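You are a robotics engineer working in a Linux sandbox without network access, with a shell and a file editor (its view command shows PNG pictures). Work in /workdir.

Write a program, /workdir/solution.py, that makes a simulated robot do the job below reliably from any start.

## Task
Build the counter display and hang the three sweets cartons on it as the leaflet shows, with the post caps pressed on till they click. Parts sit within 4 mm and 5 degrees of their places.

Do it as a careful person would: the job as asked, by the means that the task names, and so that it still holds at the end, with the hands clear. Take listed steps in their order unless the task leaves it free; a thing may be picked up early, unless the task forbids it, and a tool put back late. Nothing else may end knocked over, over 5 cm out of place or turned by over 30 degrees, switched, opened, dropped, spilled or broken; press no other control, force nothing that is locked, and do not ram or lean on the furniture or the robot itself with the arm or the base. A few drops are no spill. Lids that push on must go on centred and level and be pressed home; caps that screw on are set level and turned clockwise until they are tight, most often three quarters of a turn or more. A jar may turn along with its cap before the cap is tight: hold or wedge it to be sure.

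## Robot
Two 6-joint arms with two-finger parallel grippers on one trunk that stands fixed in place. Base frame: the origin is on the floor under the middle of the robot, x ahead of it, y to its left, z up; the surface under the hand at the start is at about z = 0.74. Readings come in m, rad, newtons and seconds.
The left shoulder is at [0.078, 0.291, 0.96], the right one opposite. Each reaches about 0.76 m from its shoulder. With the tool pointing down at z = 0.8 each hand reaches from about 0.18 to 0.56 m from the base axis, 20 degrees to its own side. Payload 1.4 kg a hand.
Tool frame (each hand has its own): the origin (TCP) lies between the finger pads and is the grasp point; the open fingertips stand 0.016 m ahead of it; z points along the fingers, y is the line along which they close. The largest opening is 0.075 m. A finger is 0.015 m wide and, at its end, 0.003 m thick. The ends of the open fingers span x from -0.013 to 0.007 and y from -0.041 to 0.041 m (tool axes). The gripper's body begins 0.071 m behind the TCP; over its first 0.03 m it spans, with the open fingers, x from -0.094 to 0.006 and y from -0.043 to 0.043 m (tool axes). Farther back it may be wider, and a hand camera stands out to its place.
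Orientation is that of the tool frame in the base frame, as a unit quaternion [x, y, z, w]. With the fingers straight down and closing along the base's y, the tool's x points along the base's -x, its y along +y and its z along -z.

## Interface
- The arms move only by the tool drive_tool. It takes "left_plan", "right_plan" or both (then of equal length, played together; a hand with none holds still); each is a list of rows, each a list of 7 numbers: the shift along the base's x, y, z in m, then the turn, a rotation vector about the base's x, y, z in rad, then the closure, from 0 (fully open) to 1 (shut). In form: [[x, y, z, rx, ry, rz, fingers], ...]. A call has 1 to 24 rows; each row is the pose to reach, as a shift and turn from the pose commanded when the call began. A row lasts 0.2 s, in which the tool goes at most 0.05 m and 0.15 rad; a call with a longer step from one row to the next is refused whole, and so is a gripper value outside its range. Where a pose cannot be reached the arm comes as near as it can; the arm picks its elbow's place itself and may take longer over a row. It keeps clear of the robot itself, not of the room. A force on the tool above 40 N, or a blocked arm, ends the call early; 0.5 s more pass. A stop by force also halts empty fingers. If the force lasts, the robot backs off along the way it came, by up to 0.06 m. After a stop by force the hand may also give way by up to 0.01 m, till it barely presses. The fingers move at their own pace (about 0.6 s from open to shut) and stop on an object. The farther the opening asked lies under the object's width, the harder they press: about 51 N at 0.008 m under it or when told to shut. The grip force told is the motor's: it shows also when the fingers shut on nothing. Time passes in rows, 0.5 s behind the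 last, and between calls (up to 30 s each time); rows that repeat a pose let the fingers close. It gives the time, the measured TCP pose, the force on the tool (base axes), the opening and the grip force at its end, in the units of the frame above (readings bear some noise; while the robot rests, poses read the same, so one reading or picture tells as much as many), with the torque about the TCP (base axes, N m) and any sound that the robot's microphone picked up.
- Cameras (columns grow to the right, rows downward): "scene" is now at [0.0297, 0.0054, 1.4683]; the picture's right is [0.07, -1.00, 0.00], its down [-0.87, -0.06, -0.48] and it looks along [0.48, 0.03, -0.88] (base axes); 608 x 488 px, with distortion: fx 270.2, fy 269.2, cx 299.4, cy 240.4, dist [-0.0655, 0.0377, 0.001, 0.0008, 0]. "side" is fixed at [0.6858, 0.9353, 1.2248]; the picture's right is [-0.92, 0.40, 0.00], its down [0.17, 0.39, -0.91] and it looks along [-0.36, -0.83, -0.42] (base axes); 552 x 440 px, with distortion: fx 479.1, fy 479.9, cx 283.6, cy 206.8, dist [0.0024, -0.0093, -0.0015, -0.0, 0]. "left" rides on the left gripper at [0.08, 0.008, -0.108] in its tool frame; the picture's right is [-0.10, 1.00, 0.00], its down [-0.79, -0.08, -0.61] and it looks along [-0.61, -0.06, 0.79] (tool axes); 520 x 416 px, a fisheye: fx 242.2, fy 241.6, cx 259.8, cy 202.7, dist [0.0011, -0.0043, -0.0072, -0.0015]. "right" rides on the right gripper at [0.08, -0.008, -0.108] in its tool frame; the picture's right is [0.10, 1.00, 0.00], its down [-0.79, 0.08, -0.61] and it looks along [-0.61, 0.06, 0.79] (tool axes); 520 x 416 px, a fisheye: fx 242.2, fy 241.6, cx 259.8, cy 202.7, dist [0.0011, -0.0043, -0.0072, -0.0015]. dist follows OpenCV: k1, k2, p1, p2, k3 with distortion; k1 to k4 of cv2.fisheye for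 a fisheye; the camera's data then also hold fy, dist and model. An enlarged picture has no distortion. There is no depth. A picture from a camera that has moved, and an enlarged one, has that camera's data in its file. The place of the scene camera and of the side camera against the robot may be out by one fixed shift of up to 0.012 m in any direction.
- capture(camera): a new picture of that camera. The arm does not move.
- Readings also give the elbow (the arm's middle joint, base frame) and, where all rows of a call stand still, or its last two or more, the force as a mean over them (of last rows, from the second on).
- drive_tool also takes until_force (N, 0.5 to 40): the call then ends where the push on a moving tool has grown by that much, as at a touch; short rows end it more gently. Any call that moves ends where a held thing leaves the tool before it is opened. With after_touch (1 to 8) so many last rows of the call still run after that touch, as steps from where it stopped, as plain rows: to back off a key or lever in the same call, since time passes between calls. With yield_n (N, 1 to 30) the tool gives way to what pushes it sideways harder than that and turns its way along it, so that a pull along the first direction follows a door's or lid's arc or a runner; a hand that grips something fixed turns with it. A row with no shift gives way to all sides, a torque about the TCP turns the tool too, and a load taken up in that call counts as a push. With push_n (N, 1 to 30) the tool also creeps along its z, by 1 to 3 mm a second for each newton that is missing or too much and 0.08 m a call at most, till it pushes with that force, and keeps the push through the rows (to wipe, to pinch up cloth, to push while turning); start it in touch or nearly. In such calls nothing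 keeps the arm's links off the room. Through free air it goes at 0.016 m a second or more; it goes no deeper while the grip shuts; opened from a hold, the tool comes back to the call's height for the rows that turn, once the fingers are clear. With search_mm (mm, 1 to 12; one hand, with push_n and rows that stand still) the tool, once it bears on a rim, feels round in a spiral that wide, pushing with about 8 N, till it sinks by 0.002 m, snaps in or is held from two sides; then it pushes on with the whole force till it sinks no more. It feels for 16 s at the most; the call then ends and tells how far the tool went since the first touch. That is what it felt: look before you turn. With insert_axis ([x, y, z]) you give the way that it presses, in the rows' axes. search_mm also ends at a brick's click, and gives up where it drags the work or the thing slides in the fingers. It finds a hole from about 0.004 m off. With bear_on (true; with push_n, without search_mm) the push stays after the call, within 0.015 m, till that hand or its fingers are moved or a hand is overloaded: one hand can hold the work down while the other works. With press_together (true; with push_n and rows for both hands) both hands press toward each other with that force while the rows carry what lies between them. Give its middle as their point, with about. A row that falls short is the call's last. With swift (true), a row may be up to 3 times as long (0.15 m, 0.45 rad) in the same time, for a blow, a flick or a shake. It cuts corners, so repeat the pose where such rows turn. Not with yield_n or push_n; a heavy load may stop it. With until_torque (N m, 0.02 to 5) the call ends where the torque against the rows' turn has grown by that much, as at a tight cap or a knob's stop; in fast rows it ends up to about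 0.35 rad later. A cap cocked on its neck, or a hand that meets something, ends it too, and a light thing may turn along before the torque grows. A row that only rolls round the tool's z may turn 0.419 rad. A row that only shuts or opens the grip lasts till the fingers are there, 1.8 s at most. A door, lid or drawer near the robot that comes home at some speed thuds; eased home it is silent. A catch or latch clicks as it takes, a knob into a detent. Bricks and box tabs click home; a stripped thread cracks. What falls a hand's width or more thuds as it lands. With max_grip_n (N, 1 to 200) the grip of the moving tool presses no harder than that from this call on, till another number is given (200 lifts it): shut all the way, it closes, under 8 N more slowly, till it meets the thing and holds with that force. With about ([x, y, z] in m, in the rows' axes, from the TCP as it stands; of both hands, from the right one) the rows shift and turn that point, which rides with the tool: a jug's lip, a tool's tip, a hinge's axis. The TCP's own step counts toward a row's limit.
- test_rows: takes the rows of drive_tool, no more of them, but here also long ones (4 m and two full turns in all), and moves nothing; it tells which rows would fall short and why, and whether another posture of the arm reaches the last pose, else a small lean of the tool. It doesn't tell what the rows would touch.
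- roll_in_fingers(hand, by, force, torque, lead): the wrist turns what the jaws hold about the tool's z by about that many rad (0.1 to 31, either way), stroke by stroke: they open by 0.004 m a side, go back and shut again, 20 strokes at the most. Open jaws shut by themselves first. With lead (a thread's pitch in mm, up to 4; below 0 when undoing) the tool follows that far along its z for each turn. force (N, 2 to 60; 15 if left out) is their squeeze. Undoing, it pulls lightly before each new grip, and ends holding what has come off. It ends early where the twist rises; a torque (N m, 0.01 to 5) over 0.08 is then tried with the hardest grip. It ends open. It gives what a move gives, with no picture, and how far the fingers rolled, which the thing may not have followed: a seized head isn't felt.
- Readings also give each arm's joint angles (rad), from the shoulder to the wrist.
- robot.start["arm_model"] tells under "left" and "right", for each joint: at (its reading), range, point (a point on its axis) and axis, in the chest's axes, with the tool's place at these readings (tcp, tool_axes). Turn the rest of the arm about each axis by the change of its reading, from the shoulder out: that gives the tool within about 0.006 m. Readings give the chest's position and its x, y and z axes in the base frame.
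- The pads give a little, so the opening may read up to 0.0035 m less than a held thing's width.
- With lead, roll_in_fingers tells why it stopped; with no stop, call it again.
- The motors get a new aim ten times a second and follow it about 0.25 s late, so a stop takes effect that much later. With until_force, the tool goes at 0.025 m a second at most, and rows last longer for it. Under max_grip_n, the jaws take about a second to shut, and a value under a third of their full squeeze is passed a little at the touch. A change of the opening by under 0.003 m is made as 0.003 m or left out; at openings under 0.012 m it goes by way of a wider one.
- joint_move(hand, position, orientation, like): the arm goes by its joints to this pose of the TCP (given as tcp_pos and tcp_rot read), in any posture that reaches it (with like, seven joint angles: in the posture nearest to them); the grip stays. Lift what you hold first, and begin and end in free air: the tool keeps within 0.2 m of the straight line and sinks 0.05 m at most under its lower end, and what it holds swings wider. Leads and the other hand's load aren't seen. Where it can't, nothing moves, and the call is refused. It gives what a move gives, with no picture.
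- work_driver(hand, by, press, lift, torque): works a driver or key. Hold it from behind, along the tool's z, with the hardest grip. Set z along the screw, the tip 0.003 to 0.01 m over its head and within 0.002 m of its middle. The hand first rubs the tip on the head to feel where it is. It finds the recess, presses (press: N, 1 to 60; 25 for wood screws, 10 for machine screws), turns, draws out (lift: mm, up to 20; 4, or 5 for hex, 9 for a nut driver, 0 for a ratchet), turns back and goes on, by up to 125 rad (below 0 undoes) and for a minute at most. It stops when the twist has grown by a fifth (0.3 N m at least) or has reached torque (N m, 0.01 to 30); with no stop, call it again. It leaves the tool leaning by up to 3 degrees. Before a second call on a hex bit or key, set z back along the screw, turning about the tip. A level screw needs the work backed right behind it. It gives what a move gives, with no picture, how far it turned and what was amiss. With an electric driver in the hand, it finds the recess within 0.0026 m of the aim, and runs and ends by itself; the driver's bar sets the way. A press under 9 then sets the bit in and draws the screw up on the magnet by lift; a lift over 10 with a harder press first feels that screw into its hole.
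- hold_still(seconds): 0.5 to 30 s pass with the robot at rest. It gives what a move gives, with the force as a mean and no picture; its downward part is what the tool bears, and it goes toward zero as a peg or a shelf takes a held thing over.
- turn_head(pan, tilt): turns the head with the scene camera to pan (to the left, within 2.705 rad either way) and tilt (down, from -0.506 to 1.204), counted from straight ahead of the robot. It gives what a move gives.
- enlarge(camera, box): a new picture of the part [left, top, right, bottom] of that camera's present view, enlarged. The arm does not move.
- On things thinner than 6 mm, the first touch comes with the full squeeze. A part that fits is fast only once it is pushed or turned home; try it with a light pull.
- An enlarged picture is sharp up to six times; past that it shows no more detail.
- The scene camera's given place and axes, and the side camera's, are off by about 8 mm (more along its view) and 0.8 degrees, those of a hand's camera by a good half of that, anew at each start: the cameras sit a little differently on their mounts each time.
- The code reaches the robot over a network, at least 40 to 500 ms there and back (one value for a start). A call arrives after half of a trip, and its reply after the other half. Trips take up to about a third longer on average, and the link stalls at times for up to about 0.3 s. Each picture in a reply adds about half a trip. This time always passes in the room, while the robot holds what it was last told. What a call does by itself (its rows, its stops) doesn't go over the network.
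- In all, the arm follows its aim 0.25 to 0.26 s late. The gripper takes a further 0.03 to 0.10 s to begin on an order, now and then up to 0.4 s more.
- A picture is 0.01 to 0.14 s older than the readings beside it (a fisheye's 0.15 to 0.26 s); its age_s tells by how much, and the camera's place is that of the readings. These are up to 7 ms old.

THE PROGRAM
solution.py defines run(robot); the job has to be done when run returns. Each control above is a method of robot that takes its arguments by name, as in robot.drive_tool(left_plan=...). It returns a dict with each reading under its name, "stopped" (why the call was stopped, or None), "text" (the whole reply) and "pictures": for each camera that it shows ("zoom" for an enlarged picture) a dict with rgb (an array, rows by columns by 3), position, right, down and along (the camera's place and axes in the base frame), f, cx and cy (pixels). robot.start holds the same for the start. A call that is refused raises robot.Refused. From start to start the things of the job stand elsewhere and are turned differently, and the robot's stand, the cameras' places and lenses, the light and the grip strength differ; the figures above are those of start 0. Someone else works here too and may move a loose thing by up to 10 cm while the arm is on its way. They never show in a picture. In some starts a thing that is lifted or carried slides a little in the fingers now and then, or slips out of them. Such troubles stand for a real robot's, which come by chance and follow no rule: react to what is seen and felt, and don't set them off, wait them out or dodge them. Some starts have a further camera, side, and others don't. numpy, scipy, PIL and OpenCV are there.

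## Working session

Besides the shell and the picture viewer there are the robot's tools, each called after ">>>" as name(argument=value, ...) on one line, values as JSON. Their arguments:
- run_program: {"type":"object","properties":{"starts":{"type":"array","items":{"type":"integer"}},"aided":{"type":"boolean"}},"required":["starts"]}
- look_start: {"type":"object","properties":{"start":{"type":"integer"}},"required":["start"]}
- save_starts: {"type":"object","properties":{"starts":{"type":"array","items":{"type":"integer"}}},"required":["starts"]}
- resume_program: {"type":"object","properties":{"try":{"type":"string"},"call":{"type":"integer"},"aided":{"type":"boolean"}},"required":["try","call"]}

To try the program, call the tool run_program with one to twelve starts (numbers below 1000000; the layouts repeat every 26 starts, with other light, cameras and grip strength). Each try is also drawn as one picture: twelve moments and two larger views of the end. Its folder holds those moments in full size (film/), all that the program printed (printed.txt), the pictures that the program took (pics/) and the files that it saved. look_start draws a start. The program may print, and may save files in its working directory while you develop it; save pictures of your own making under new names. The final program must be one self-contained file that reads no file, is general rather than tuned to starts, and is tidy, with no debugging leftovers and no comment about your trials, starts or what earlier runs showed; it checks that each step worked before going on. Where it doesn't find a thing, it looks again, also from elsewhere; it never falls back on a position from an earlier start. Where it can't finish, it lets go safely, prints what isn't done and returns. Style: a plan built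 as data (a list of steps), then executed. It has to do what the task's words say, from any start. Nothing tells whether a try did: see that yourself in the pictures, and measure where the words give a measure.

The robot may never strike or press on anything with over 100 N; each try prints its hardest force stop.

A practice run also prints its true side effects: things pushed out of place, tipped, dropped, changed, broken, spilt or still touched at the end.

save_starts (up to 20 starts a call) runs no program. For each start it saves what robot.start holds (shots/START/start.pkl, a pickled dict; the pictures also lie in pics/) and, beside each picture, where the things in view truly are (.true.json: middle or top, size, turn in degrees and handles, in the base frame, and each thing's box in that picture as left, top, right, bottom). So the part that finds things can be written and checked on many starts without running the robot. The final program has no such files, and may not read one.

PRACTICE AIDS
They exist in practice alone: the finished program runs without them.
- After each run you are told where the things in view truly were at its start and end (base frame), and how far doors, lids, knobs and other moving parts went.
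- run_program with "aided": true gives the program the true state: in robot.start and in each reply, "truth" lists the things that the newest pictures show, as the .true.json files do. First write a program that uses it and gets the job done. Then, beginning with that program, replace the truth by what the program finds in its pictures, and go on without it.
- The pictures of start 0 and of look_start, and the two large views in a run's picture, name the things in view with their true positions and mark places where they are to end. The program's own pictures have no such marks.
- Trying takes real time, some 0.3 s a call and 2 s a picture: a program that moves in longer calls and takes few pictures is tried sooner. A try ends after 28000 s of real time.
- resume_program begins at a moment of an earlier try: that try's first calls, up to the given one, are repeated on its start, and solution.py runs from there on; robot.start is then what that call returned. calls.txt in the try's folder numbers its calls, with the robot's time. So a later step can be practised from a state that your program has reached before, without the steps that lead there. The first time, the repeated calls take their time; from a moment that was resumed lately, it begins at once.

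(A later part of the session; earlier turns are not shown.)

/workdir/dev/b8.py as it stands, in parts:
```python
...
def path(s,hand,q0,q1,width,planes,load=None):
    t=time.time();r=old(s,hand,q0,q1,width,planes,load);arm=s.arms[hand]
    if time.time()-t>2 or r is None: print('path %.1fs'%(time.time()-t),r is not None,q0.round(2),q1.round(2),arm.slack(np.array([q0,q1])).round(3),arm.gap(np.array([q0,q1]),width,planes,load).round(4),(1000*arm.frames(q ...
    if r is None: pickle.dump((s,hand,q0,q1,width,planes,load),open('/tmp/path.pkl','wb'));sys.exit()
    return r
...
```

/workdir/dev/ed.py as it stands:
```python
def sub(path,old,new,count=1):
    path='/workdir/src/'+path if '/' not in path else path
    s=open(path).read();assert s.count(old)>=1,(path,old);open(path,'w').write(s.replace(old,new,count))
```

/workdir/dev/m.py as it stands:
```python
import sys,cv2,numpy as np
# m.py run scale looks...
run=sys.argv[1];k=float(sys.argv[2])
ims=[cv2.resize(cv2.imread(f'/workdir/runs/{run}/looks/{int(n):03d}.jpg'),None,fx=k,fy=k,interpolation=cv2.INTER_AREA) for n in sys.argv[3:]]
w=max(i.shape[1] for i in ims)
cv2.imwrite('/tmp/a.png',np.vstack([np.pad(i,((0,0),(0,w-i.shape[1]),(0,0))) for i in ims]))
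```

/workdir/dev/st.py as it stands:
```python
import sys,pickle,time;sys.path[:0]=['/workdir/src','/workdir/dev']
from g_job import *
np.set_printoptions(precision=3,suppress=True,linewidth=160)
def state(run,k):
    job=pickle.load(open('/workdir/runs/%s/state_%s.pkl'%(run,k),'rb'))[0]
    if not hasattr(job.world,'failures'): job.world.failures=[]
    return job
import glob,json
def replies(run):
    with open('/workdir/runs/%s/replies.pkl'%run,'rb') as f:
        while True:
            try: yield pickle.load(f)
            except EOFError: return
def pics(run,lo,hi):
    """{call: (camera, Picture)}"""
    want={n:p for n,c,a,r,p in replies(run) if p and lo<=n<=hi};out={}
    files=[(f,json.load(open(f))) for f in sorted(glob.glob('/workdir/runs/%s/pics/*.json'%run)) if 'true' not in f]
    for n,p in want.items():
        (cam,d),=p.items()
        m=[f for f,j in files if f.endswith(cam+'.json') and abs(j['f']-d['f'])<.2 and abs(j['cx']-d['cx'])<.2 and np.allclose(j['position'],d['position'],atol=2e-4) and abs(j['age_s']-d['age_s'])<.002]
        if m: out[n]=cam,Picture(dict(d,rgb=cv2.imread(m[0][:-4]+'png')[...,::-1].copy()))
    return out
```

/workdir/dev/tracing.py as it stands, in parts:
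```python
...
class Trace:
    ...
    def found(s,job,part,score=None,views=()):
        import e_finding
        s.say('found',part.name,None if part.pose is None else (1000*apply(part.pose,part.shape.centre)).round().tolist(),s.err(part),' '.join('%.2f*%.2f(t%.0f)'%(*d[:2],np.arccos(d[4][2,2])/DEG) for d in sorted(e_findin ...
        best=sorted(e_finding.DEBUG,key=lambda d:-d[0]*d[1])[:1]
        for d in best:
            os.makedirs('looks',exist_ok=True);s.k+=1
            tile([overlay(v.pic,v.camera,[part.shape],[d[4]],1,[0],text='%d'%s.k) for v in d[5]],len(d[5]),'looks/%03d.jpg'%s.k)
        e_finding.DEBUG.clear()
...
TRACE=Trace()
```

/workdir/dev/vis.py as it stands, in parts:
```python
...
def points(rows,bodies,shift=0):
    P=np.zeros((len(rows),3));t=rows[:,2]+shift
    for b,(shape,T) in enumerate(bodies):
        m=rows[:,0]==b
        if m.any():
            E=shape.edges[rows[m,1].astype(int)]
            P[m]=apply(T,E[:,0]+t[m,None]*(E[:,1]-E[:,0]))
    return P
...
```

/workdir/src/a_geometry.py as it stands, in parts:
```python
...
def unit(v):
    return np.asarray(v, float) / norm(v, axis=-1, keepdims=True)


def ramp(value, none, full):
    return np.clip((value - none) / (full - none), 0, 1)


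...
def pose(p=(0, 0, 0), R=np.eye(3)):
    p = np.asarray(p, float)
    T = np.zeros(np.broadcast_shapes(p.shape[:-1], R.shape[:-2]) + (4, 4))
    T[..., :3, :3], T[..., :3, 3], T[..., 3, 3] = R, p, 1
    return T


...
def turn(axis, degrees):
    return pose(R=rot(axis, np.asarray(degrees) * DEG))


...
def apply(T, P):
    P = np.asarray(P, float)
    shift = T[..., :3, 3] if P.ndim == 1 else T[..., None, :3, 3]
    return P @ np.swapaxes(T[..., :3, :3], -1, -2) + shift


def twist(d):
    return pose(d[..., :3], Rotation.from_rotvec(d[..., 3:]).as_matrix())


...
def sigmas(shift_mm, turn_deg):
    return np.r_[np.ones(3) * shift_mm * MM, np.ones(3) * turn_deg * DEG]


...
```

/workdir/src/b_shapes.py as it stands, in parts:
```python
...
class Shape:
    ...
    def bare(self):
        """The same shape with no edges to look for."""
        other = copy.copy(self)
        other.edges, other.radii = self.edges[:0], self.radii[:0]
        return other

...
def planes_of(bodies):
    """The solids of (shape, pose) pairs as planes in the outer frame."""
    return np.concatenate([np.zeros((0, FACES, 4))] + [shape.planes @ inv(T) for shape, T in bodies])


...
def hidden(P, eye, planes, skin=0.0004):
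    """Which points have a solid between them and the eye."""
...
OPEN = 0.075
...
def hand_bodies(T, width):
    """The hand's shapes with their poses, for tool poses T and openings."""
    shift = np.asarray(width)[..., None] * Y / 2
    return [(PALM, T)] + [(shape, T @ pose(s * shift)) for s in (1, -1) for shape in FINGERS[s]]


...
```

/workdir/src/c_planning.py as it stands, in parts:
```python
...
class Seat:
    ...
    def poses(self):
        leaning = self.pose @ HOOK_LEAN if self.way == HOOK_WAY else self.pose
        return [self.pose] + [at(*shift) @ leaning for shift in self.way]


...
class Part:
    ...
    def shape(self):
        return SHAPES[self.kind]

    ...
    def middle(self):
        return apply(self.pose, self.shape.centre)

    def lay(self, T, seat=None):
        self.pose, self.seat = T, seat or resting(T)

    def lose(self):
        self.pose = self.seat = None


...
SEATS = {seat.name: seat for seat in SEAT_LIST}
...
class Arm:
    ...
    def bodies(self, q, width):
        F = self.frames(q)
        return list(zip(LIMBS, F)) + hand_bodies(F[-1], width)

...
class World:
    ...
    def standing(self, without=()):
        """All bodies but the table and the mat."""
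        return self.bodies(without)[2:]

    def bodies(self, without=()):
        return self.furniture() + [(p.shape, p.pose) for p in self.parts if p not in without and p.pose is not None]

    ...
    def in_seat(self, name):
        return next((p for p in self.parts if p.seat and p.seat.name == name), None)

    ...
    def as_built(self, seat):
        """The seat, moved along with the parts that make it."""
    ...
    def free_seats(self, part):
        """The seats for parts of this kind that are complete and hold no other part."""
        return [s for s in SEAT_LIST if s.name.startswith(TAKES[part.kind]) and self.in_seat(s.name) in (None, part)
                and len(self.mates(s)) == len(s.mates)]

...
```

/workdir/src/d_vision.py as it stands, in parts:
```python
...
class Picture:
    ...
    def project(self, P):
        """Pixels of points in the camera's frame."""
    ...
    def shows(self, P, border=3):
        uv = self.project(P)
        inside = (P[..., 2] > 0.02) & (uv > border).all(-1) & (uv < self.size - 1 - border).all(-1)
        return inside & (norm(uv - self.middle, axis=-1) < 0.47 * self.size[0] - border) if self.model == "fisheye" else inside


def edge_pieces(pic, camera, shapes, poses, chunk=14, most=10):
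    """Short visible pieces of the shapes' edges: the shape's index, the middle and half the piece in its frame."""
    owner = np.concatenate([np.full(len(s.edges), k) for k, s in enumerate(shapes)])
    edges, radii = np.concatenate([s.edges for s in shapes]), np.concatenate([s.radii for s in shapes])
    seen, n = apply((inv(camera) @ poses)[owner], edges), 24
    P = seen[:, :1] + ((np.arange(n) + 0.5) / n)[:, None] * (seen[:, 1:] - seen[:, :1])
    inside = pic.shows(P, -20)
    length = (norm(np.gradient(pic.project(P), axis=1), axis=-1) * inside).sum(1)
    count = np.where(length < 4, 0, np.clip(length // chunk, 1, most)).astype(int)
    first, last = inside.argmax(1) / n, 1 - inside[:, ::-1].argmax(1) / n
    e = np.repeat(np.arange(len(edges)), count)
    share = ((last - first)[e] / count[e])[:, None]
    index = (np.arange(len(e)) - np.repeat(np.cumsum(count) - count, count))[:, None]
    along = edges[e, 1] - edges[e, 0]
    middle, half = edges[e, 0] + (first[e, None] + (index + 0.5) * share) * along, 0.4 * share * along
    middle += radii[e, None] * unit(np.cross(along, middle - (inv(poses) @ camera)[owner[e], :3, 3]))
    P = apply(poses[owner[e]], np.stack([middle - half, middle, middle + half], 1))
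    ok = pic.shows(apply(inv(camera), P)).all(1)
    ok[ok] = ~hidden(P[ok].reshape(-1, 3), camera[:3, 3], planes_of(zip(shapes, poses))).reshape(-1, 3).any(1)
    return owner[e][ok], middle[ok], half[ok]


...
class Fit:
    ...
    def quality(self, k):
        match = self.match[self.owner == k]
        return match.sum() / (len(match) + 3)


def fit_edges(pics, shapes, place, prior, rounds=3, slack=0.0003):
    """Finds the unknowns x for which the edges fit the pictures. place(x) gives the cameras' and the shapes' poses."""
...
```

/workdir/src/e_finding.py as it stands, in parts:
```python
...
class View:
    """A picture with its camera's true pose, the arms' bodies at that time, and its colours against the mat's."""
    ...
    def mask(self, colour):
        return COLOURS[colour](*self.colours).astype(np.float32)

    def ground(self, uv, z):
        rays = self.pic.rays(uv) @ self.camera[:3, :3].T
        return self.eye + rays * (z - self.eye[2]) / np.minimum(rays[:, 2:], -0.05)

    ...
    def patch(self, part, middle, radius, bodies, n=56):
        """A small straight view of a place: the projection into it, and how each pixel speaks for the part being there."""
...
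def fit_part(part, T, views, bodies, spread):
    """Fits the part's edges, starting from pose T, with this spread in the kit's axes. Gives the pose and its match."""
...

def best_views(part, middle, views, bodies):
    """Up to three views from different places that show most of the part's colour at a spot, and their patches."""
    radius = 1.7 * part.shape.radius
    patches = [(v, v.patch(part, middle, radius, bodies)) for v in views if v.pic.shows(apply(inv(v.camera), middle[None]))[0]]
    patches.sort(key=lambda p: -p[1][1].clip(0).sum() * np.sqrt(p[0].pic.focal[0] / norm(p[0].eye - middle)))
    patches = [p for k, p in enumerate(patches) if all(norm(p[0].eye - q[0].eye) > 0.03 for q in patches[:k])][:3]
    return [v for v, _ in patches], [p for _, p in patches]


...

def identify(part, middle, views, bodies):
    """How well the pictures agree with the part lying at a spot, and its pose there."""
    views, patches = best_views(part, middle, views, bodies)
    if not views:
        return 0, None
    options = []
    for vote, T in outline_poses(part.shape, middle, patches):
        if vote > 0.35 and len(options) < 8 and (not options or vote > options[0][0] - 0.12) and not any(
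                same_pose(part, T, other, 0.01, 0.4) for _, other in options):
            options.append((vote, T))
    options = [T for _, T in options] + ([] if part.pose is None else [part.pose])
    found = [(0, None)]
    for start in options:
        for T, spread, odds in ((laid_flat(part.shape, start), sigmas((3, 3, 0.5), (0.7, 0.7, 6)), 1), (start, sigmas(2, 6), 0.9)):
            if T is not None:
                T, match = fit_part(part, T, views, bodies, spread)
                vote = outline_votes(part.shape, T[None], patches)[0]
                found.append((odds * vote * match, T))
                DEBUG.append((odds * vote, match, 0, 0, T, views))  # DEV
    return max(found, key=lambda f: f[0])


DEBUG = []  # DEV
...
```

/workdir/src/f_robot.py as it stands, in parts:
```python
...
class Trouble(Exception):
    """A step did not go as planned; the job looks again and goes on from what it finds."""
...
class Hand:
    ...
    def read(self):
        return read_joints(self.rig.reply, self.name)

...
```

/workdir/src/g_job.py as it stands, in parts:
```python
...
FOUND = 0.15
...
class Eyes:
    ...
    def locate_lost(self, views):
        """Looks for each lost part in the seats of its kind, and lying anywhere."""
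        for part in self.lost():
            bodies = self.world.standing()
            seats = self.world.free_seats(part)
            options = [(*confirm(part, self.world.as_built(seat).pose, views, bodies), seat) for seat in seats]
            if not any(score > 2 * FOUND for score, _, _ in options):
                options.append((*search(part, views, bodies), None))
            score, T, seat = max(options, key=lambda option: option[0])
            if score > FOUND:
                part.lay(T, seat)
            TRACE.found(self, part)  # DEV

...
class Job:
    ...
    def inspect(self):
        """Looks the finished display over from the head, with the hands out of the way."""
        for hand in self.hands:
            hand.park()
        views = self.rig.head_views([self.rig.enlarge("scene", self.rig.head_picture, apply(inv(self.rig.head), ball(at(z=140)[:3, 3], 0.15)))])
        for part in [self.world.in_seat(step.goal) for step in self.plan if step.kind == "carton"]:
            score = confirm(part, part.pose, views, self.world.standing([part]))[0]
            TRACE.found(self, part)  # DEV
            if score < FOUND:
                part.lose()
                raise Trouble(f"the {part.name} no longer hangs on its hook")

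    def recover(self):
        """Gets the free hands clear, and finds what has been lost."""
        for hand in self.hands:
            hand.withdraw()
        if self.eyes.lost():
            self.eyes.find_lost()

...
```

View /tmp/a.png

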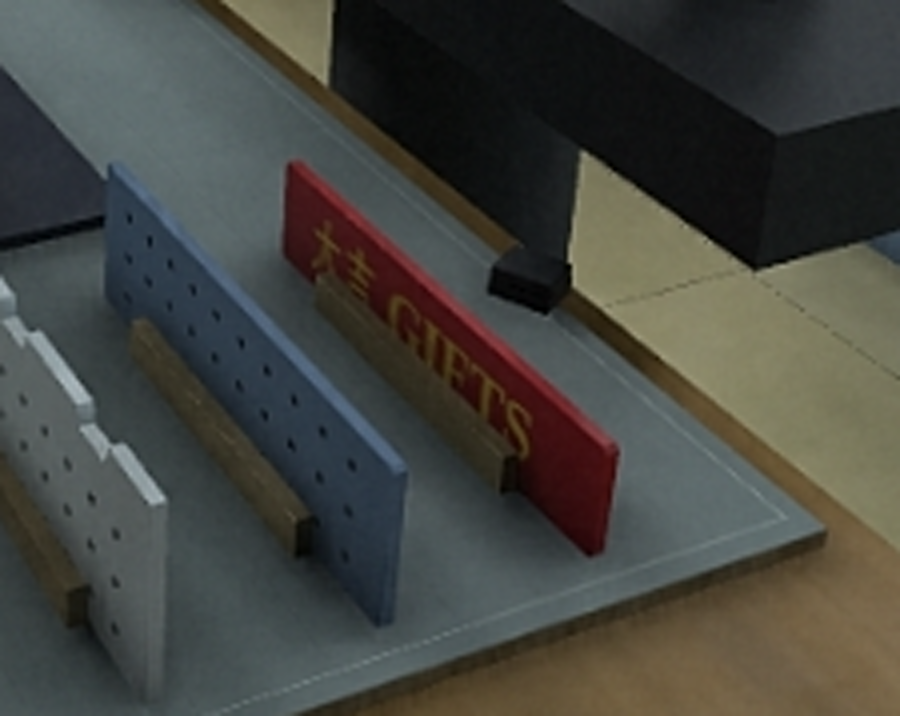

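```bash
cd /workdir; cat > /tmp/e4.py <<'EOF'
from ed import sub
F='src/f_robot.py'; G='src/g_job.py'; C='src/c_planning.py'; E='src/e_finding.py'; D='src/d_vision.py'
s=open(E).read()
a=s.index('def best_views('); b=s.index('def identify(')
s=s[:a]+'''def best_views(views, middle, merit):
    """Up to three views of a spot from different places, those with most merit and detail."""
    views = [v for v in views if v.pic.shows(apply(inv(v.camera), middle[None]))[0]]
    views.sort(key=lambda v: -merit(v) * np.sqrt(v.pic.focal[0] / norm(v.eye - middle)))
    return [v for k, v in enumerate(views) if all(norm(v.eye - other.eye) > 0.03 for other in views[:k])][:3]


def confirm(part, T, views, bodies):
    """How well the pictures agree with the part being at about pose T (nan if they don't show it), and its pose there."""
    P = apply(T, part.shape.points)
    shown = {v: v.pic.shows(apply(inv(v.camera), P)) & ~hidden(P, v.eye, planes_of(bodies + v.arms)) for v in views}
    views = best_views([v for v in views if shown[v].mean() > 0.25], P.mean(0), lambda v: shown[v].sum())
    if not views:
        return np.nan, T
    T, match = fit_part(part, T, views, bodies, sigmas(2.5, 2))
    tint = np.concatenate([v.tint(part.colour, apply(T, part.shape.points[shown[v]])) for v in views]).mean()
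    DEBUG.append((tint, match, 0, 0, T, views))  # DEV
    return (match - 0.25) * (ramp(tint, 0, 0.4) if part.colour in ("red", "yellow", "pink") else 1), T


'''+s[b:]
open(E,'w').write(s)
sub(E,'''    views, patches = best_views(part, middle, views, bodies)
    if not views:
        return 0, None
    options = []
''','''    patch = functools.cache(lambda view: view.patch(part, middle, 1.7 * part.shape.radius, bodies))
    views = best_views(views, middle, lambda view: patch(view)[1].clip(0).sum())
    if not views:
        return 0, None
    patches, options = [patch(view) for view in views], []
''')
sub(E,'''    def ground(self, uv, z):''','''    def tint(self, colour, P):
        u, v = self.pic.project(apply(inv(self.camera), P)).round().clip(0, self.pic.size - 1).astype(int).T
        return self.mask(colour)[v, u]

    def ground(self, uv, z):''')
sub(G,'''            options = [(*confirm(part, self.world.as_built(seat).pose, views, bodies), seat) for seat in seats]
            if not any(score > 2 * FOUND for score, _, _ in options):
''','''            options = [(*confirm(part, self.world.as_built(seat).pose, views, bodies), seat) for seat in seats]
            options = [option for option in options if option[0] > FOUND]
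            if not any(score > 2 * FOUND for score, _, _ in options):
''')
EOF
PYTHONPATH=dev python3 /tmp/e4.py
cd dev; cat > t11.py <<'EOF'
# present / absent scores of confirm from head tiles
from st import *
import e_finding
def views_at(run,job,lo,hi):
    P=pics(run,lo,hi);return [View(p,job.rig.head,[b for h in job.hands for b in h.arm.bodies(PARKED,OPEN)],job.rig.mat['scene']) for n,(c,p) in P.items() if c=='zoom' and p.told[2,3]>1.4]
def test(run,k,lo,hi,extra=()):
    job=state(run,k);w=job.world;V=views_at(run,job,lo,hi);out=[]
    for name,seat in extra:
        p=[p for p in w.parts if p.name==name][0];p.lay(w.as_built(SEATS[seat]).pose,SEATS[seat])
    for p in w.parts[1:]:
        if p.seat is None: continue
        for s in w.free_seats(p):
            e_finding.DEBUG.clear()
            sc,T=confirm(p,w.as_built(s).pose,V,w.standing([p]))
            d=e_finding.DEBUG[0] if e_finding.DEBUG else (0,0)
            out.append((s.name==p.seat.name,'%s@%s %.2f'%(p.name.split()[0],s.name.split()[0][:4],sc)+('(%.1f)'%d[0] if p.colour in('red','pink','yellow') else '')))
    print(run,k,len(V));print('  IN ',' '.join(t for a,t in out if a));print('  OUT',' '.join(sorted(set(t for a,t in out if not a))))
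test('017_start118',12,558,558,[('pink carton','peg 2')])
test('017_start121',12,510,510,[('pink carton','peg 2')])
test('017_start118',12,559,566,[('pink carton','peg 2')])
test('017_start121',0,4,11)
test('017_start107',9,400,409)
EOF
python3 t11.py
```

```text
017_start118 12 1
  IN  post@sock 0.54 post@sock 0.48 plain@groo nan notched@groo 0.55 hook@notc 0.23 hook@notc 0.26 hook@notc 0.23 sign@groo 0.29(0.8) red@peg 0.39(0.8) yellow@peg 0.47(0.8) pink@peg 0.49(1.0) cap@top 0.37 cap@top 0.44
  OUT hook@rail nan notched@rack nan plain@rack nan post@hold nan sign@rack nan(0.0)
017_start121 12 1
  IN  post@sock 0.48 post@sock 0.53 plain@groo nan notched@groo 0.53 hook@notc 0.26 hook@notc 0.12 hook@notc 0.21 sign@groo 0.37(0.8) red@peg 0.35(0.8) yellow@peg 0.38(0.8) pink@peg 0.49(1.0) cap@top 0.43 cap@top 0.37
  OUT hook@rail nan notched@rack nan plain@rack nan post@hold nan sign@rack nan(0.0)
017_start118 12 8
  IN  post@sock 0.53 post@sock 0.50 plain@groo nan notched@groo 0.57 hook@notc 0.29 hook@notc 0.25 hook@notc 0.29 sign@groo 0.36(0.8) red@peg 0.41(0.8) yellow@peg 0.46(0.8) pink@peg 0.50(1.0) cap@top 0.43 cap@top 0.47
  OUT hook@rail -0.11 hook@rail -0.12 hook@rail -0.17 notched@rack -0.23 plain@rack -0.14 post@hold -0.20 sign@rack -0.00(0.0)
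017_start121 0 8
  IN  post@hold 0.48 post@hold 0.51 plain@rack 0.34 notched@rack 0.43 hook@rail 0.24 hook@rail 0.22 hook@rail 0.32 sign@rack 0.40(0.5)
  OUT post@sock -0.16 post@sock -0.19
017_start107 9 8
  IN  post@sock 0.52 post@sock 0.47 plain@groo 0.47 notched@groo 0.56 hook@notc 0.29 hook@notc 0.27 hook@notc 0.23 sign@groo 0.44(0.8) cap@top 0.44
  OUT cap@top -0.03 hook@rail -0.08 hook@rail -0.10 hook@rail -0.12 notched@rack -0.14 pink@peg -0.00(0.0) plain@rack -0.24 post@hold -0.20 red@peg -0.00(0.0) sign@rack -0.00(0.0) yellow@peg -0.00(0.0)
```

```bash
cd /workdir; cat > /tmp/e5.py <<'EOF'
from ed import sub
F='src/f_robot.py'; G='src/g_job.py'; C='src/c_planning.py'; E='src/e_finding.py'; D='src/d_vision.py'
sub(E,'(match - 0.25)','(match - 0.15)')
s=open(G).read()
a=s.index('        for part in [self.world.in_seat(step.goal) for step in self.plan if step.kind == "carton"]:'); b=s.index('    def recover(self):')
s=s[:a]+'''        for step in self.plan:
            part = self.world.in_seat(step.goal)
            score = confirm(part, part.pose, views, self.world.standing([part]))[0]
            TRACE.found(self, part)  # DEV
            if score < FOUND:
                part.lose()
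                raise Trouble(f"the {part.name} is no longer in its place")

'''+s[b:]
open(G,'w').write(s)
sub(D,'''    middle += radii[e, None] * unit(np.cross(along, middle - (inv(poses) @ camera)[owner[e], :3, 3]))
    P = apply(poses[owner[e]], np.stack([middle - half, middle, middle + half], 1))
    ok = pic.shows(apply(inv(camera), P)).all(1)
    ok[ok] = ~hidden(P[ok].reshape(-1, 3), camera[:3, 3], planes_of(zip(shapes, poses))).reshape(-1, 3).any(1)
    return owner[e][ok], middle[ok], half[ok]
''','''    owner, eyes = owner[e], (inv(poses) @ camera)[:, :3, 3]
    sight = middle - eyes[owner]
    across = unit(np.cross(along, sight))
    middle += radii[e, None] * across
    P = apply(poses[owner], np.stack([middle - half, middle, middle + half], 1))
    ok = pic.shows(apply(inv(camera), P)).all(1)
    ok[ok] = ~hidden(P[ok].reshape(-1, 3), camera[:3, 3], planes_of(zip(shapes, poses))).reshape(-1, 3).any(1)
    blur = np.maximum(EDGE_ON[0] * MM, EDGE_ON[1] * norm(sight, axis=1) / pic.focal[0])
    for k in np.unique(owner[ok]):
        i = np.flatnonzero(ok & (owner == k))
        ok[i] = ~near_outline(shapes[k], eyes[k], middle[i], across[i], blur[i])
    return owner[ok], middle[ok], half[ok]
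''')
sub(D,'''def edge_pieces(''','''EDGE_ON = [1.5, 2.5]


def near_outline(shape, eye, P, across, blur):
    """Which edge points lie just inside the shape's outline, too near it to be told from it in a picture."""
    offsets = np.stack([np.full(len(P), 0.0001), blur])[:, None, :, None] * np.array([1, -1])[:, None, None] * across
    inside = hidden((eye + 3 * (P + offsets - eye)).reshape(-1, 3), eye, shape.planes, 0).reshape(2, 2, -1).all(1)
    return inside[0] & ~inside[1]


def edge_pieces(''')
EOF
PYTHONPATH=dev python3 /tmp/e5.py; ls dev/j*.py; sed -n 1,40p dev/j4.py
```

```text
dev/j0.py
dev/j1.py
dev/j2.py
dev/j3.py
dev/j4.py
from j0 import *
from f_robot import *
from scipy.optimize import minimize
free,hit=pickle.load(open('/tmp/fh.pkl','rb'));arm=Arm('left',np.eye(4))
P0=[Shape(solid(box((-94, 7), span(43), (-85, -62))),spacing=12),Shape(solid(box((-90, -12), span(31), (-190, -85))),spacing=15),Shape(solid(box((71, 105), span(23), (-140, -104))),spacing=12)]
def pts(Q):
    b=arm.bodies(Q[:,:6],Q[:,6]);T=b[4][1]
    return [apply(b[3][1],b[3][0].points[::2])]+[apply(T,s.points[::2]) for s in P0]+[np.concatenate([apply(T,s.points[::3]) for s,T in (b[k],b[k+2])],1) for k in(5,6)]
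def dist(P,x):
    lo=np.array([-.08,-x[3],x[1]]);hi=np.array([x[0],x[3],x[2]])
    return np.array([norm(np.maximum(np.maximum(lo-p,p-hi),0),axis=2).min(1) for p in P]).T*1e3
x=[.138,.795,.848,.455]
F=pts(free);H=pts(hit)
dF,dH=dist(F,x),dist(H,x)
k=dF.min(1)<50;free=free[k];F=[f[k] for f in F];dF=dF[k]
k=dH.min(1)<42;hit=hit[k];H=[f[k] for f in H];dH=dH[k]
print(len(free),len(hit))
for i in np.argsort(dF.min(1))[:12]:
    j=dF[i].argmin();p=F[j][i];lo=np.array([-.08,-.455,.795]);hi=np.array([.138,.455,.848]);print('free',dF[i].round(),p[norm(np.maximum(np.maximum(lo-p,p-hi),0),axis=1).argmin()].round(3),free[i,6])
for i in np.argsort(-dH.min(1))[:12]:
    j=dH[i].argmin();p=H[j][i];print('hit',dH[i].round(),p[norm(np.maximum(np.maximum(lo-p,p-hi),0),axis=1).argmin()].round(3),hit[i,6])
for j in range(6):
    a=dF[dF.argmin(1)==j,j];b=dH[dH.argmin(1)==j,j]
    print(j,len(a),len(b),np.percentile(a,[0,3,10]).round() if len(a) else '',np.percentile(b,[50,90,100]).round() if len(b) else '')
```

```bash
cd /workdir/dev; cat > t12.py <<'EOF'
# refit saved looks (first doubted part only) with variants; compare with truth
from st import *
import d_vision,tracing
def load(f):
    d=pickle.load(open(f,'rb'))
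    for p in d['pics']: p.smooth=cv2.GaussianBlur(np.sqrt(p.rgb.astype(np.float32)+4),(0,0),.7)
    return d
def refit(d):
    kind=d['kinds'][0];shape=SHAPES[kind];T0=d['poses'][0]
    others=[(SHAPES[k].bare(),T) for k,T,s,c in d['world'] if T is not None and norm(T-d['found'][0])>1e-6]+hand_bodies(d['tool'],d['width'])
    others=[(s.bare(),T) for s,T in others]
    C=pose(shape.centre);T0=d['found'][0]
    place=lambda x:(d['cameras'],np.array([T0@C@twist(x)@inv(C)]+[T for s,T in others]))
    fit=fit_edges(d['pics'],[shape]+[s for s,T in others],place,d['doubts'][0])
    return place(fit.x)[1][0],fit.quality(0)
def err(d,T):
    kind=d['kinds'][0];c=apply(T,SHAPES[kind].centre)
    ts=[t for t in d['truth'] if tracing.NAMES[kind] in t['name'] and 'tilt' in t]
    if not ts: return None
    t=min(ts,key=lambda t:norm(apply(inv(d['K']),t['centre'])-c))
    if t['tilt']>8: return None
    yaw=(np.arctan2(T[1,1],T[0,1])/DEG-t['yaw']+45)%90-45
    return np.r_[1000*(c-apply(inv(d['K']),t['centre'])),yaw]
if __name__=='__main__':
    R=collections.defaultdict(list)
    for f in sorted(glob.glob('/workdir/runs/017*/looks/*.pkl'))[int(sys.argv[1])::int(sys.argv[2])]:
        d=load(f)
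        if not d['kinds'] or err(d,d['found'][0]) is None: continue
        row=[]
        for e in ((0.1,0),(1.5,2.5),(1,4)):
            d_vision.EDGE_ON[:]=e;T,q=refit(d);row.append(np.r_[err(d,T),q])
        R[d['kinds'][0]].append(row)
    for k,v in R.items():
        v=np.array(v);v=v[(np.abs(v[:,:,:3]).max((1,2))<8)];print(k,len(v))
        for j in range(3): print('   ',np.sqrt((v[:,j,:4]**2).mean(0)).round(2),np.percentile(np.abs(v[:,j,3]),90).round(1),v[:,j,4].mean().round(2))
EOF
OMP_NUM_THREADS=1 timeout 550 python3 t12.py 0 2
```

```text
post 35
    [0.53 0.73 0.76 1.78] 3.0 0.71
    [0.54 0.72 0.77 1.78] 3.1 0.71
    [0.54 0.72 0.77 1.78] 3.1 0.71
plain 17
    [1.05 1.62 0.34 0.16] 0.2 0.62
    [1.11 1.61 0.62 0.16] 0.3 0.63
    [0.99 1.61 0.39 0.16] 0.2 0.63
notched 12
    [0.63 0.49 0.52 0.18] 0.3 0.57
    [0.69 0.49 0.51 0.2 ] 0.3 0.59
    [0.69 0.51 0.51 0.18] 0.3 0.6
hook 47
    [1.57 0.76 1.11 0.83] 1.1 0.53
    [1.56 0.75 1.29 0.84] 1.0 0.54
    [1.58 0.75 1.3  0.83] 1.1 0.53
sign 10
    [0.31 0.37 0.73 0.21] 0.4 0.62
    [0.33 0.35 0.72 0.21] 0.4 0.63
    [0.33 0.35 0.72 0.21] 0.4 0.63
cap 29
    [1.46 1.   1.15 1.01] 0.8 0.66
    [1.47 1.41 1.23 0.92] 0.8 0.61
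    [1.48 1.4  1.2  0.88] 0.9 0.62
carton 11
    [0.59 0.43 0.45 0.82] 0.9 0.56
    [0.54 0.46 0.42 0.77] 0.7 0.55
    [0.54 0.46 0.41 0.77] 0.7 0.55
```

```bash
cd /workdir; grep -h "look.* post " runs/017_start106/trace.txt | sed -n 1,40p | sed 's/cam\[[^]]*\]//' | cut -c1-175 | awk 'NR%2==1'; grep -h "leg post" runs/017_start106/trace.txt | cut -c1-140
```

```text
[34 56/81] look019 r m0.71/280  | post q0.72 d[-2.2 0.4 -0.5 -0.3 -1.0 -1.3] ERR[-2.2, 0.4, -0.5] yaw-1 tilt 1/0
[43 68/96] look021 r m0.78/54  | post q0.74 d[-0.4 -0.1 -0.1 -0.1 0.4 -0.1] ERR[-0.1, -1.5, -2.5] yaw-3 tilt 1/1 | foot qnan d[0.0 0.0 0.0 0.0 0.0 0.0] ERR[0.0, 0.0, 0.0] yaw0
[64 107/176] look023 r m0.72/203  | post q0.71 d[0.3 0.1 -0.4 -0.0 0.2 -0.4] ERR[0.3, 0.1, -0.4] yaw-0 tilt 0/0
[77 122/200] look025 r m0.70/245  | post q0.66 d[-1.4 0.9 0.2 -0.0 -0.5 -0.1] ERR[-0.0, -0.6, 0.8] yaw-1 tilt 2/2
[85 129/212] look027 r m0.79/163  | post q0.79 d[0.1 0.0 0.0 0.0 0.1 -0.1] ERR[-0.8, -1.4, 0.3] yaw-3 tilt 0/0 | foot qnan d[0.0 0.0 0.0 0.0 0.0 0.0] ERR[0.0, 0.0, 0.0] yaw0 t
[94 144/240] look029 r m0.77/98  | post q0.73 d[0.2 -0.0 0.1 0.0 -0.4 0.0] ERR[0.1, -1.4, 0.6] yaw-2 tilt 0/0 | foot qnan d[0.0 0.0 0.0 0.0 0.0 0.0] ERR[0.0, 0.0, 0.0] yaw0 ti
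[109 174/293] look031 r m0.73/99  | post q0.68 d[-0.1 0.0 0.1 0.2 1.2 -0.0] ERR[0.3, -1.3, 0.5] yaw-2 tilt 1/2 | foot qnan d[0.0 0.0 0.0 0.0 0.0 0.0] ERR[0.0, 0.0, 0.0] yaw0 t
[123 202/341] look033 r m0.69/99  | post q0.67 d[-0.1 -0.1 0.0 -0.2 1.6 -0.2] ERR[-0.2, -1.2, 0.2] yaw-2 tilt 1/2 | foot qnan d[0.0 0.0 0.0 0.0 0.0 0.0] ERR[0.0, 0.0, 0.0] yaw
[136 230/380] look035 r m0.73/101  | post q0.71 d[-0.2 -0.0 0.2 -0.2 2.9 -0.2] ERR[0.2, -1.5, 0.1] yaw-3 tilt 3/3 | foot qnan d[0.0 0.0 0.0 0.0 0.0 0.0] ERR[0.0, 0.0, 0.0] yaw
[148 249/401] look037 r m0.73/101  | post q0.72 d[-0.5 0.0 0.1 -0.0 2.5 0.1] ERR[0.8, -1.6, 0.8] yaw-3 tilt 2/3 | foot qnan d[0.0 0.0 0.0 0.0 0.0 0.0] ERR[0.0, 0.0, 0.0] yaw0 
[164 280/448] look039 r m0.75/108  | post q0.74 d[-0.7 0.1 -0.2 0.0 2.8 0.2] ERR[0.2, -0.2, 1.0] yaw-2 tilt 2/2 | foot qnan d[0.0 0.0 0.0 0.0 0.0 0.0] ERR[0.0, 0.0, 0.0] yaw0 
[177 307/483] look041 r m0.78/101  | post q0.76 d[0.0 0.0 0.0 0.0 0.0 -0.0] ERR[0.0, -0.1, 1.3] yaw-3 tilt 0/0 | foot qnan d[0.0 0.0 0.0 0.0 0.0 0.0] ERR[0.0, 0.0, 0.0] yaw0 t
[185 322/501] look043 r m0.78/103  | post q0.76 d[-0.0 -0.0 -0.0 0.0 0.0 0.0] ERR[0.7, -0.3, 1.5] yaw-3 tilt 0/0 | foot qnan d[0.0 0.0 0.0 0.0 0.0 0.0] ERR[0.0, 0.0, 0.0] yaw0
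[193 336/518] look045 r m0.78/101  | post q0.76 d[-0.1 0.0 -0.1 0.0 0.0 0.0] ERR[0.2, -0.9, 0.8] yaw-3 tilt 0/0 | foot qnan d[0.0 0.0 0.0 0.0 0.0 0.0] ERR[0.0, 0.0, 0.0] yaw0 
[203 353/542] look047 r m0.77/105  | post q0.75 d[-0.1 -0.0 -0.0 0.0 0.1 0.0] ERR[0.6, -0.9, 0.7] yaw-3 tilt 1/1 | foot qnan d[0.0 0.0 0.0 0.0 0.0 0.0] ERR[0.0, 0.0, 0.0] yaw0
[214 372/574] look049 r m0.55/718  | post q0.60 d[-0.3 0.3 -0.2 -0.1 0.3 1.4] ERR[0.2, -0.5, 0.4] yaw2 tilt 114/114
[228 392/604] look051 l m0.64/415  | post q0.67 d[-0.9 0.3 -0.4 -0.1 -0.0 -1.0] ERR[1.1, -0.5, -0.9] yaw0 tilt 117/117
[236 401/619] look053 l m0.63/222  | post q0.67 d[0.3 0.0 -0.1 -0.0 0.0 -0.0] ERR[0.3, 0.1, -1.2] yaw1 tilt 180/180 | foot q0.51 d[0.1 -0.0 -0.0 0.0 -0.0 -0.0] ERR[0.2, -0.0, 
[281 459/695] look060 r m0.60/517  | plain q0.51 d[-0.1 -0.0 -0.3 -0.1 -0.3 0.0] ERR[-0.3, -0.3, -0.1] yaw0 tilt 1/2 | post q0.61 d[-0.1 0.1 0.5 0.0 -0.2 0.6] ERR[0.1, 0.2, 0.
[303 491/742] look062 r m0.60/525  | plain q0.49 d[0.1 -0.0 0.0 -0.0 -0.1 -0.1] ERR[0.0, -0.2, 0.1] yaw0 tilt 0/0 | post q0.60 d[-0.1 -0.0 0.1 -0.0 0.1 0.0] ERR[0.1, 0.2, 0.3]
[30 45/75] leg post 1.8 right at [-5.0, 0.0, 206.0] z [1.0, 0.0, 0.0] w24 -> socket 0 [25.0, 120.0, 10.0]
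[41 64/89] leg post 1.8 right at [-5.0, 0.0, 206.0] z [1.0, 0.0, 0.0] w24 -> socket 0 [25.0, 120.0, 10.0]
[65 107/179] leg post 0.9 right at [-5.0, 0.0, 127.0] z [0.97, 0.0, -0.26] w24 -> socket 1 [25.0, -120.0, 10.0]
[77 122/200] leg post 0.9 right at [-5.0, 0.0, 127.0] z [0.97, 0.0, -0.26] w24 -> socket 1 [25.0, -120.0, 10.0]
[146 247/399] leg post 1.6 right at [-2.0, -1.0, 126.0] z [1.0, 0.05, 0.01] w24 -> socket 1 [25.0, -120.0, 10.0]
[210 367/564] leg post 5.7 right at [-1.0, -0.0, 126.0] z [0.98, 0.05, 0.17] w24 -> air [-224.0, -114.0, 389.0]
[228 392/605] leg post 0.4 left at [5.0, -0.0, 82.0] z [-0.87, -0.02, 0.5] w24 -> socket 1 [25.0, -120.0, 260.0]
```

```bash
cd /workdir; python3 dev/m.py 017_start106 1.0 27; python3 -c "
import cv2;print(cv2.imread('/tmp/a.png').shape)"
```

```text
(520, 1040, 3)
```

View /tmp/a.png

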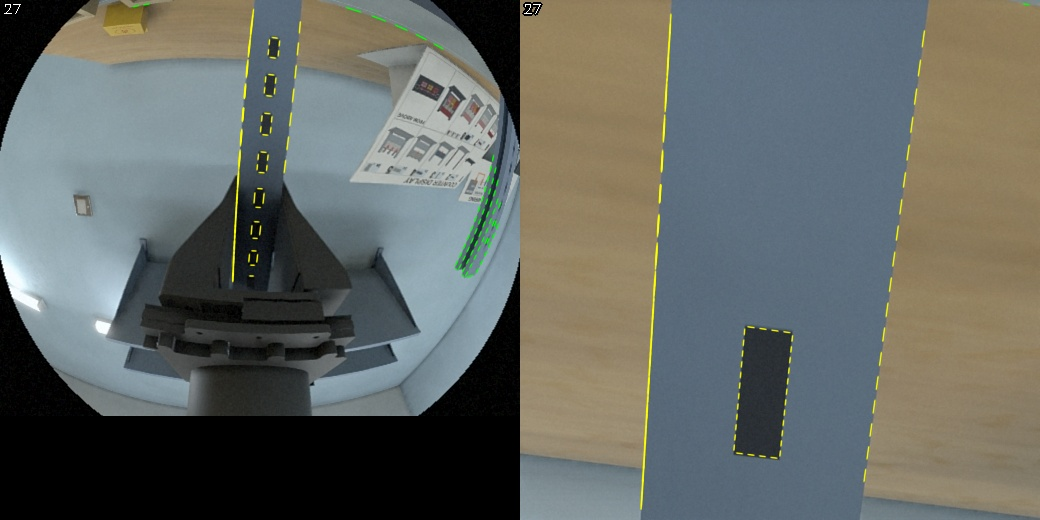

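```bash
cd /workdir/dev; sed -i 's/np.full(len(P), 0.0001)/np.full(len(P), 5e-6)/' ../src/d_vision.py; cat > /tmp/t2.py <<'EOF'
import sys;sys.path.insert(0,'/workdir/dev')
from t12 import *
for k in (21,25,27,29,33,41,47):
    d=load('/workdir/runs/017_start106/looks/%03d.pkl'%k);F=d['found'][0].copy();e0=err(d,F)
    out=[]
    for e in ((0.001,0),(1.5,2.5),(1,4)):
        d_vision.EDGE_ON[:]=e
        for dy in (0,-e0[3]):
            d['found'][0]=F@turn(Z,dy)
            for it in range(3):
                T,q=refit(d);w=[(kk,T if TT is not None and kk=='post' and norm(TT[:3,3]-T[:3,3])<.02 else TT,s,c) for kk,TT,s,c in d['world']];d['world']=[x for x in w if x[1] is not T];d['found'][0]=T
            out.append('%.1f/%.1f'%(err(d,T)[3],err(d,T)[1]))
    print(k,e0.round(1),*out)
EOF
OMP_NUM_THREADS=1 python3 /tmp/t2.py
```

```text
21 [-0.1 -1.5 -2.5 -3. ] -3.0/-1.5 -2.6/-1.5 -2.2/-1.4 -0.0/-1.0 -2.2/-1.4 -0.0/-1.0
25 [-0.  -0.6  0.8 -0.8] -0.8/-0.6 -0.8/-0.6 -0.2/-0.4 -0.2/-0.4 -0.1/-0.4 -0.1/-0.4
27 [-0.8 -1.4  0.3 -3. ] -3.0/-1.4 -3.0/-1.4 -2.1/-1.3 -0.2/-1.0 -2.1/-1.3 -0.2/-1.0
29 [ 0.1 -1.4  0.6 -2. ] -2.0/-1.4 -1.9/-1.4 -1.9/-1.4 -0.1/-1.1 -1.9/-1.4 -0.1/-1.1
33 [-0.2 -1.2  0.2 -2. ] -2.1/-1.2 -2.0/-1.2 -2.1/-1.1 -0.1/-0.8 -2.1/-1.1 -0.1/-0.8
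41 [ 0.  -0.1  1.3 -2.9] -2.9/-0.1 -2.9/-0.1 -3.0/-0.1 0.1/0.4 -3.0/-0.1 0.1/0.4
47 [ 0.6 -0.9  0.7 -3.2] -3.2/-0.9 -3.1/-0.9 -3.3/-0.9 0.0/-0.4 -3.3/-0.9 0.0/-0.4
```

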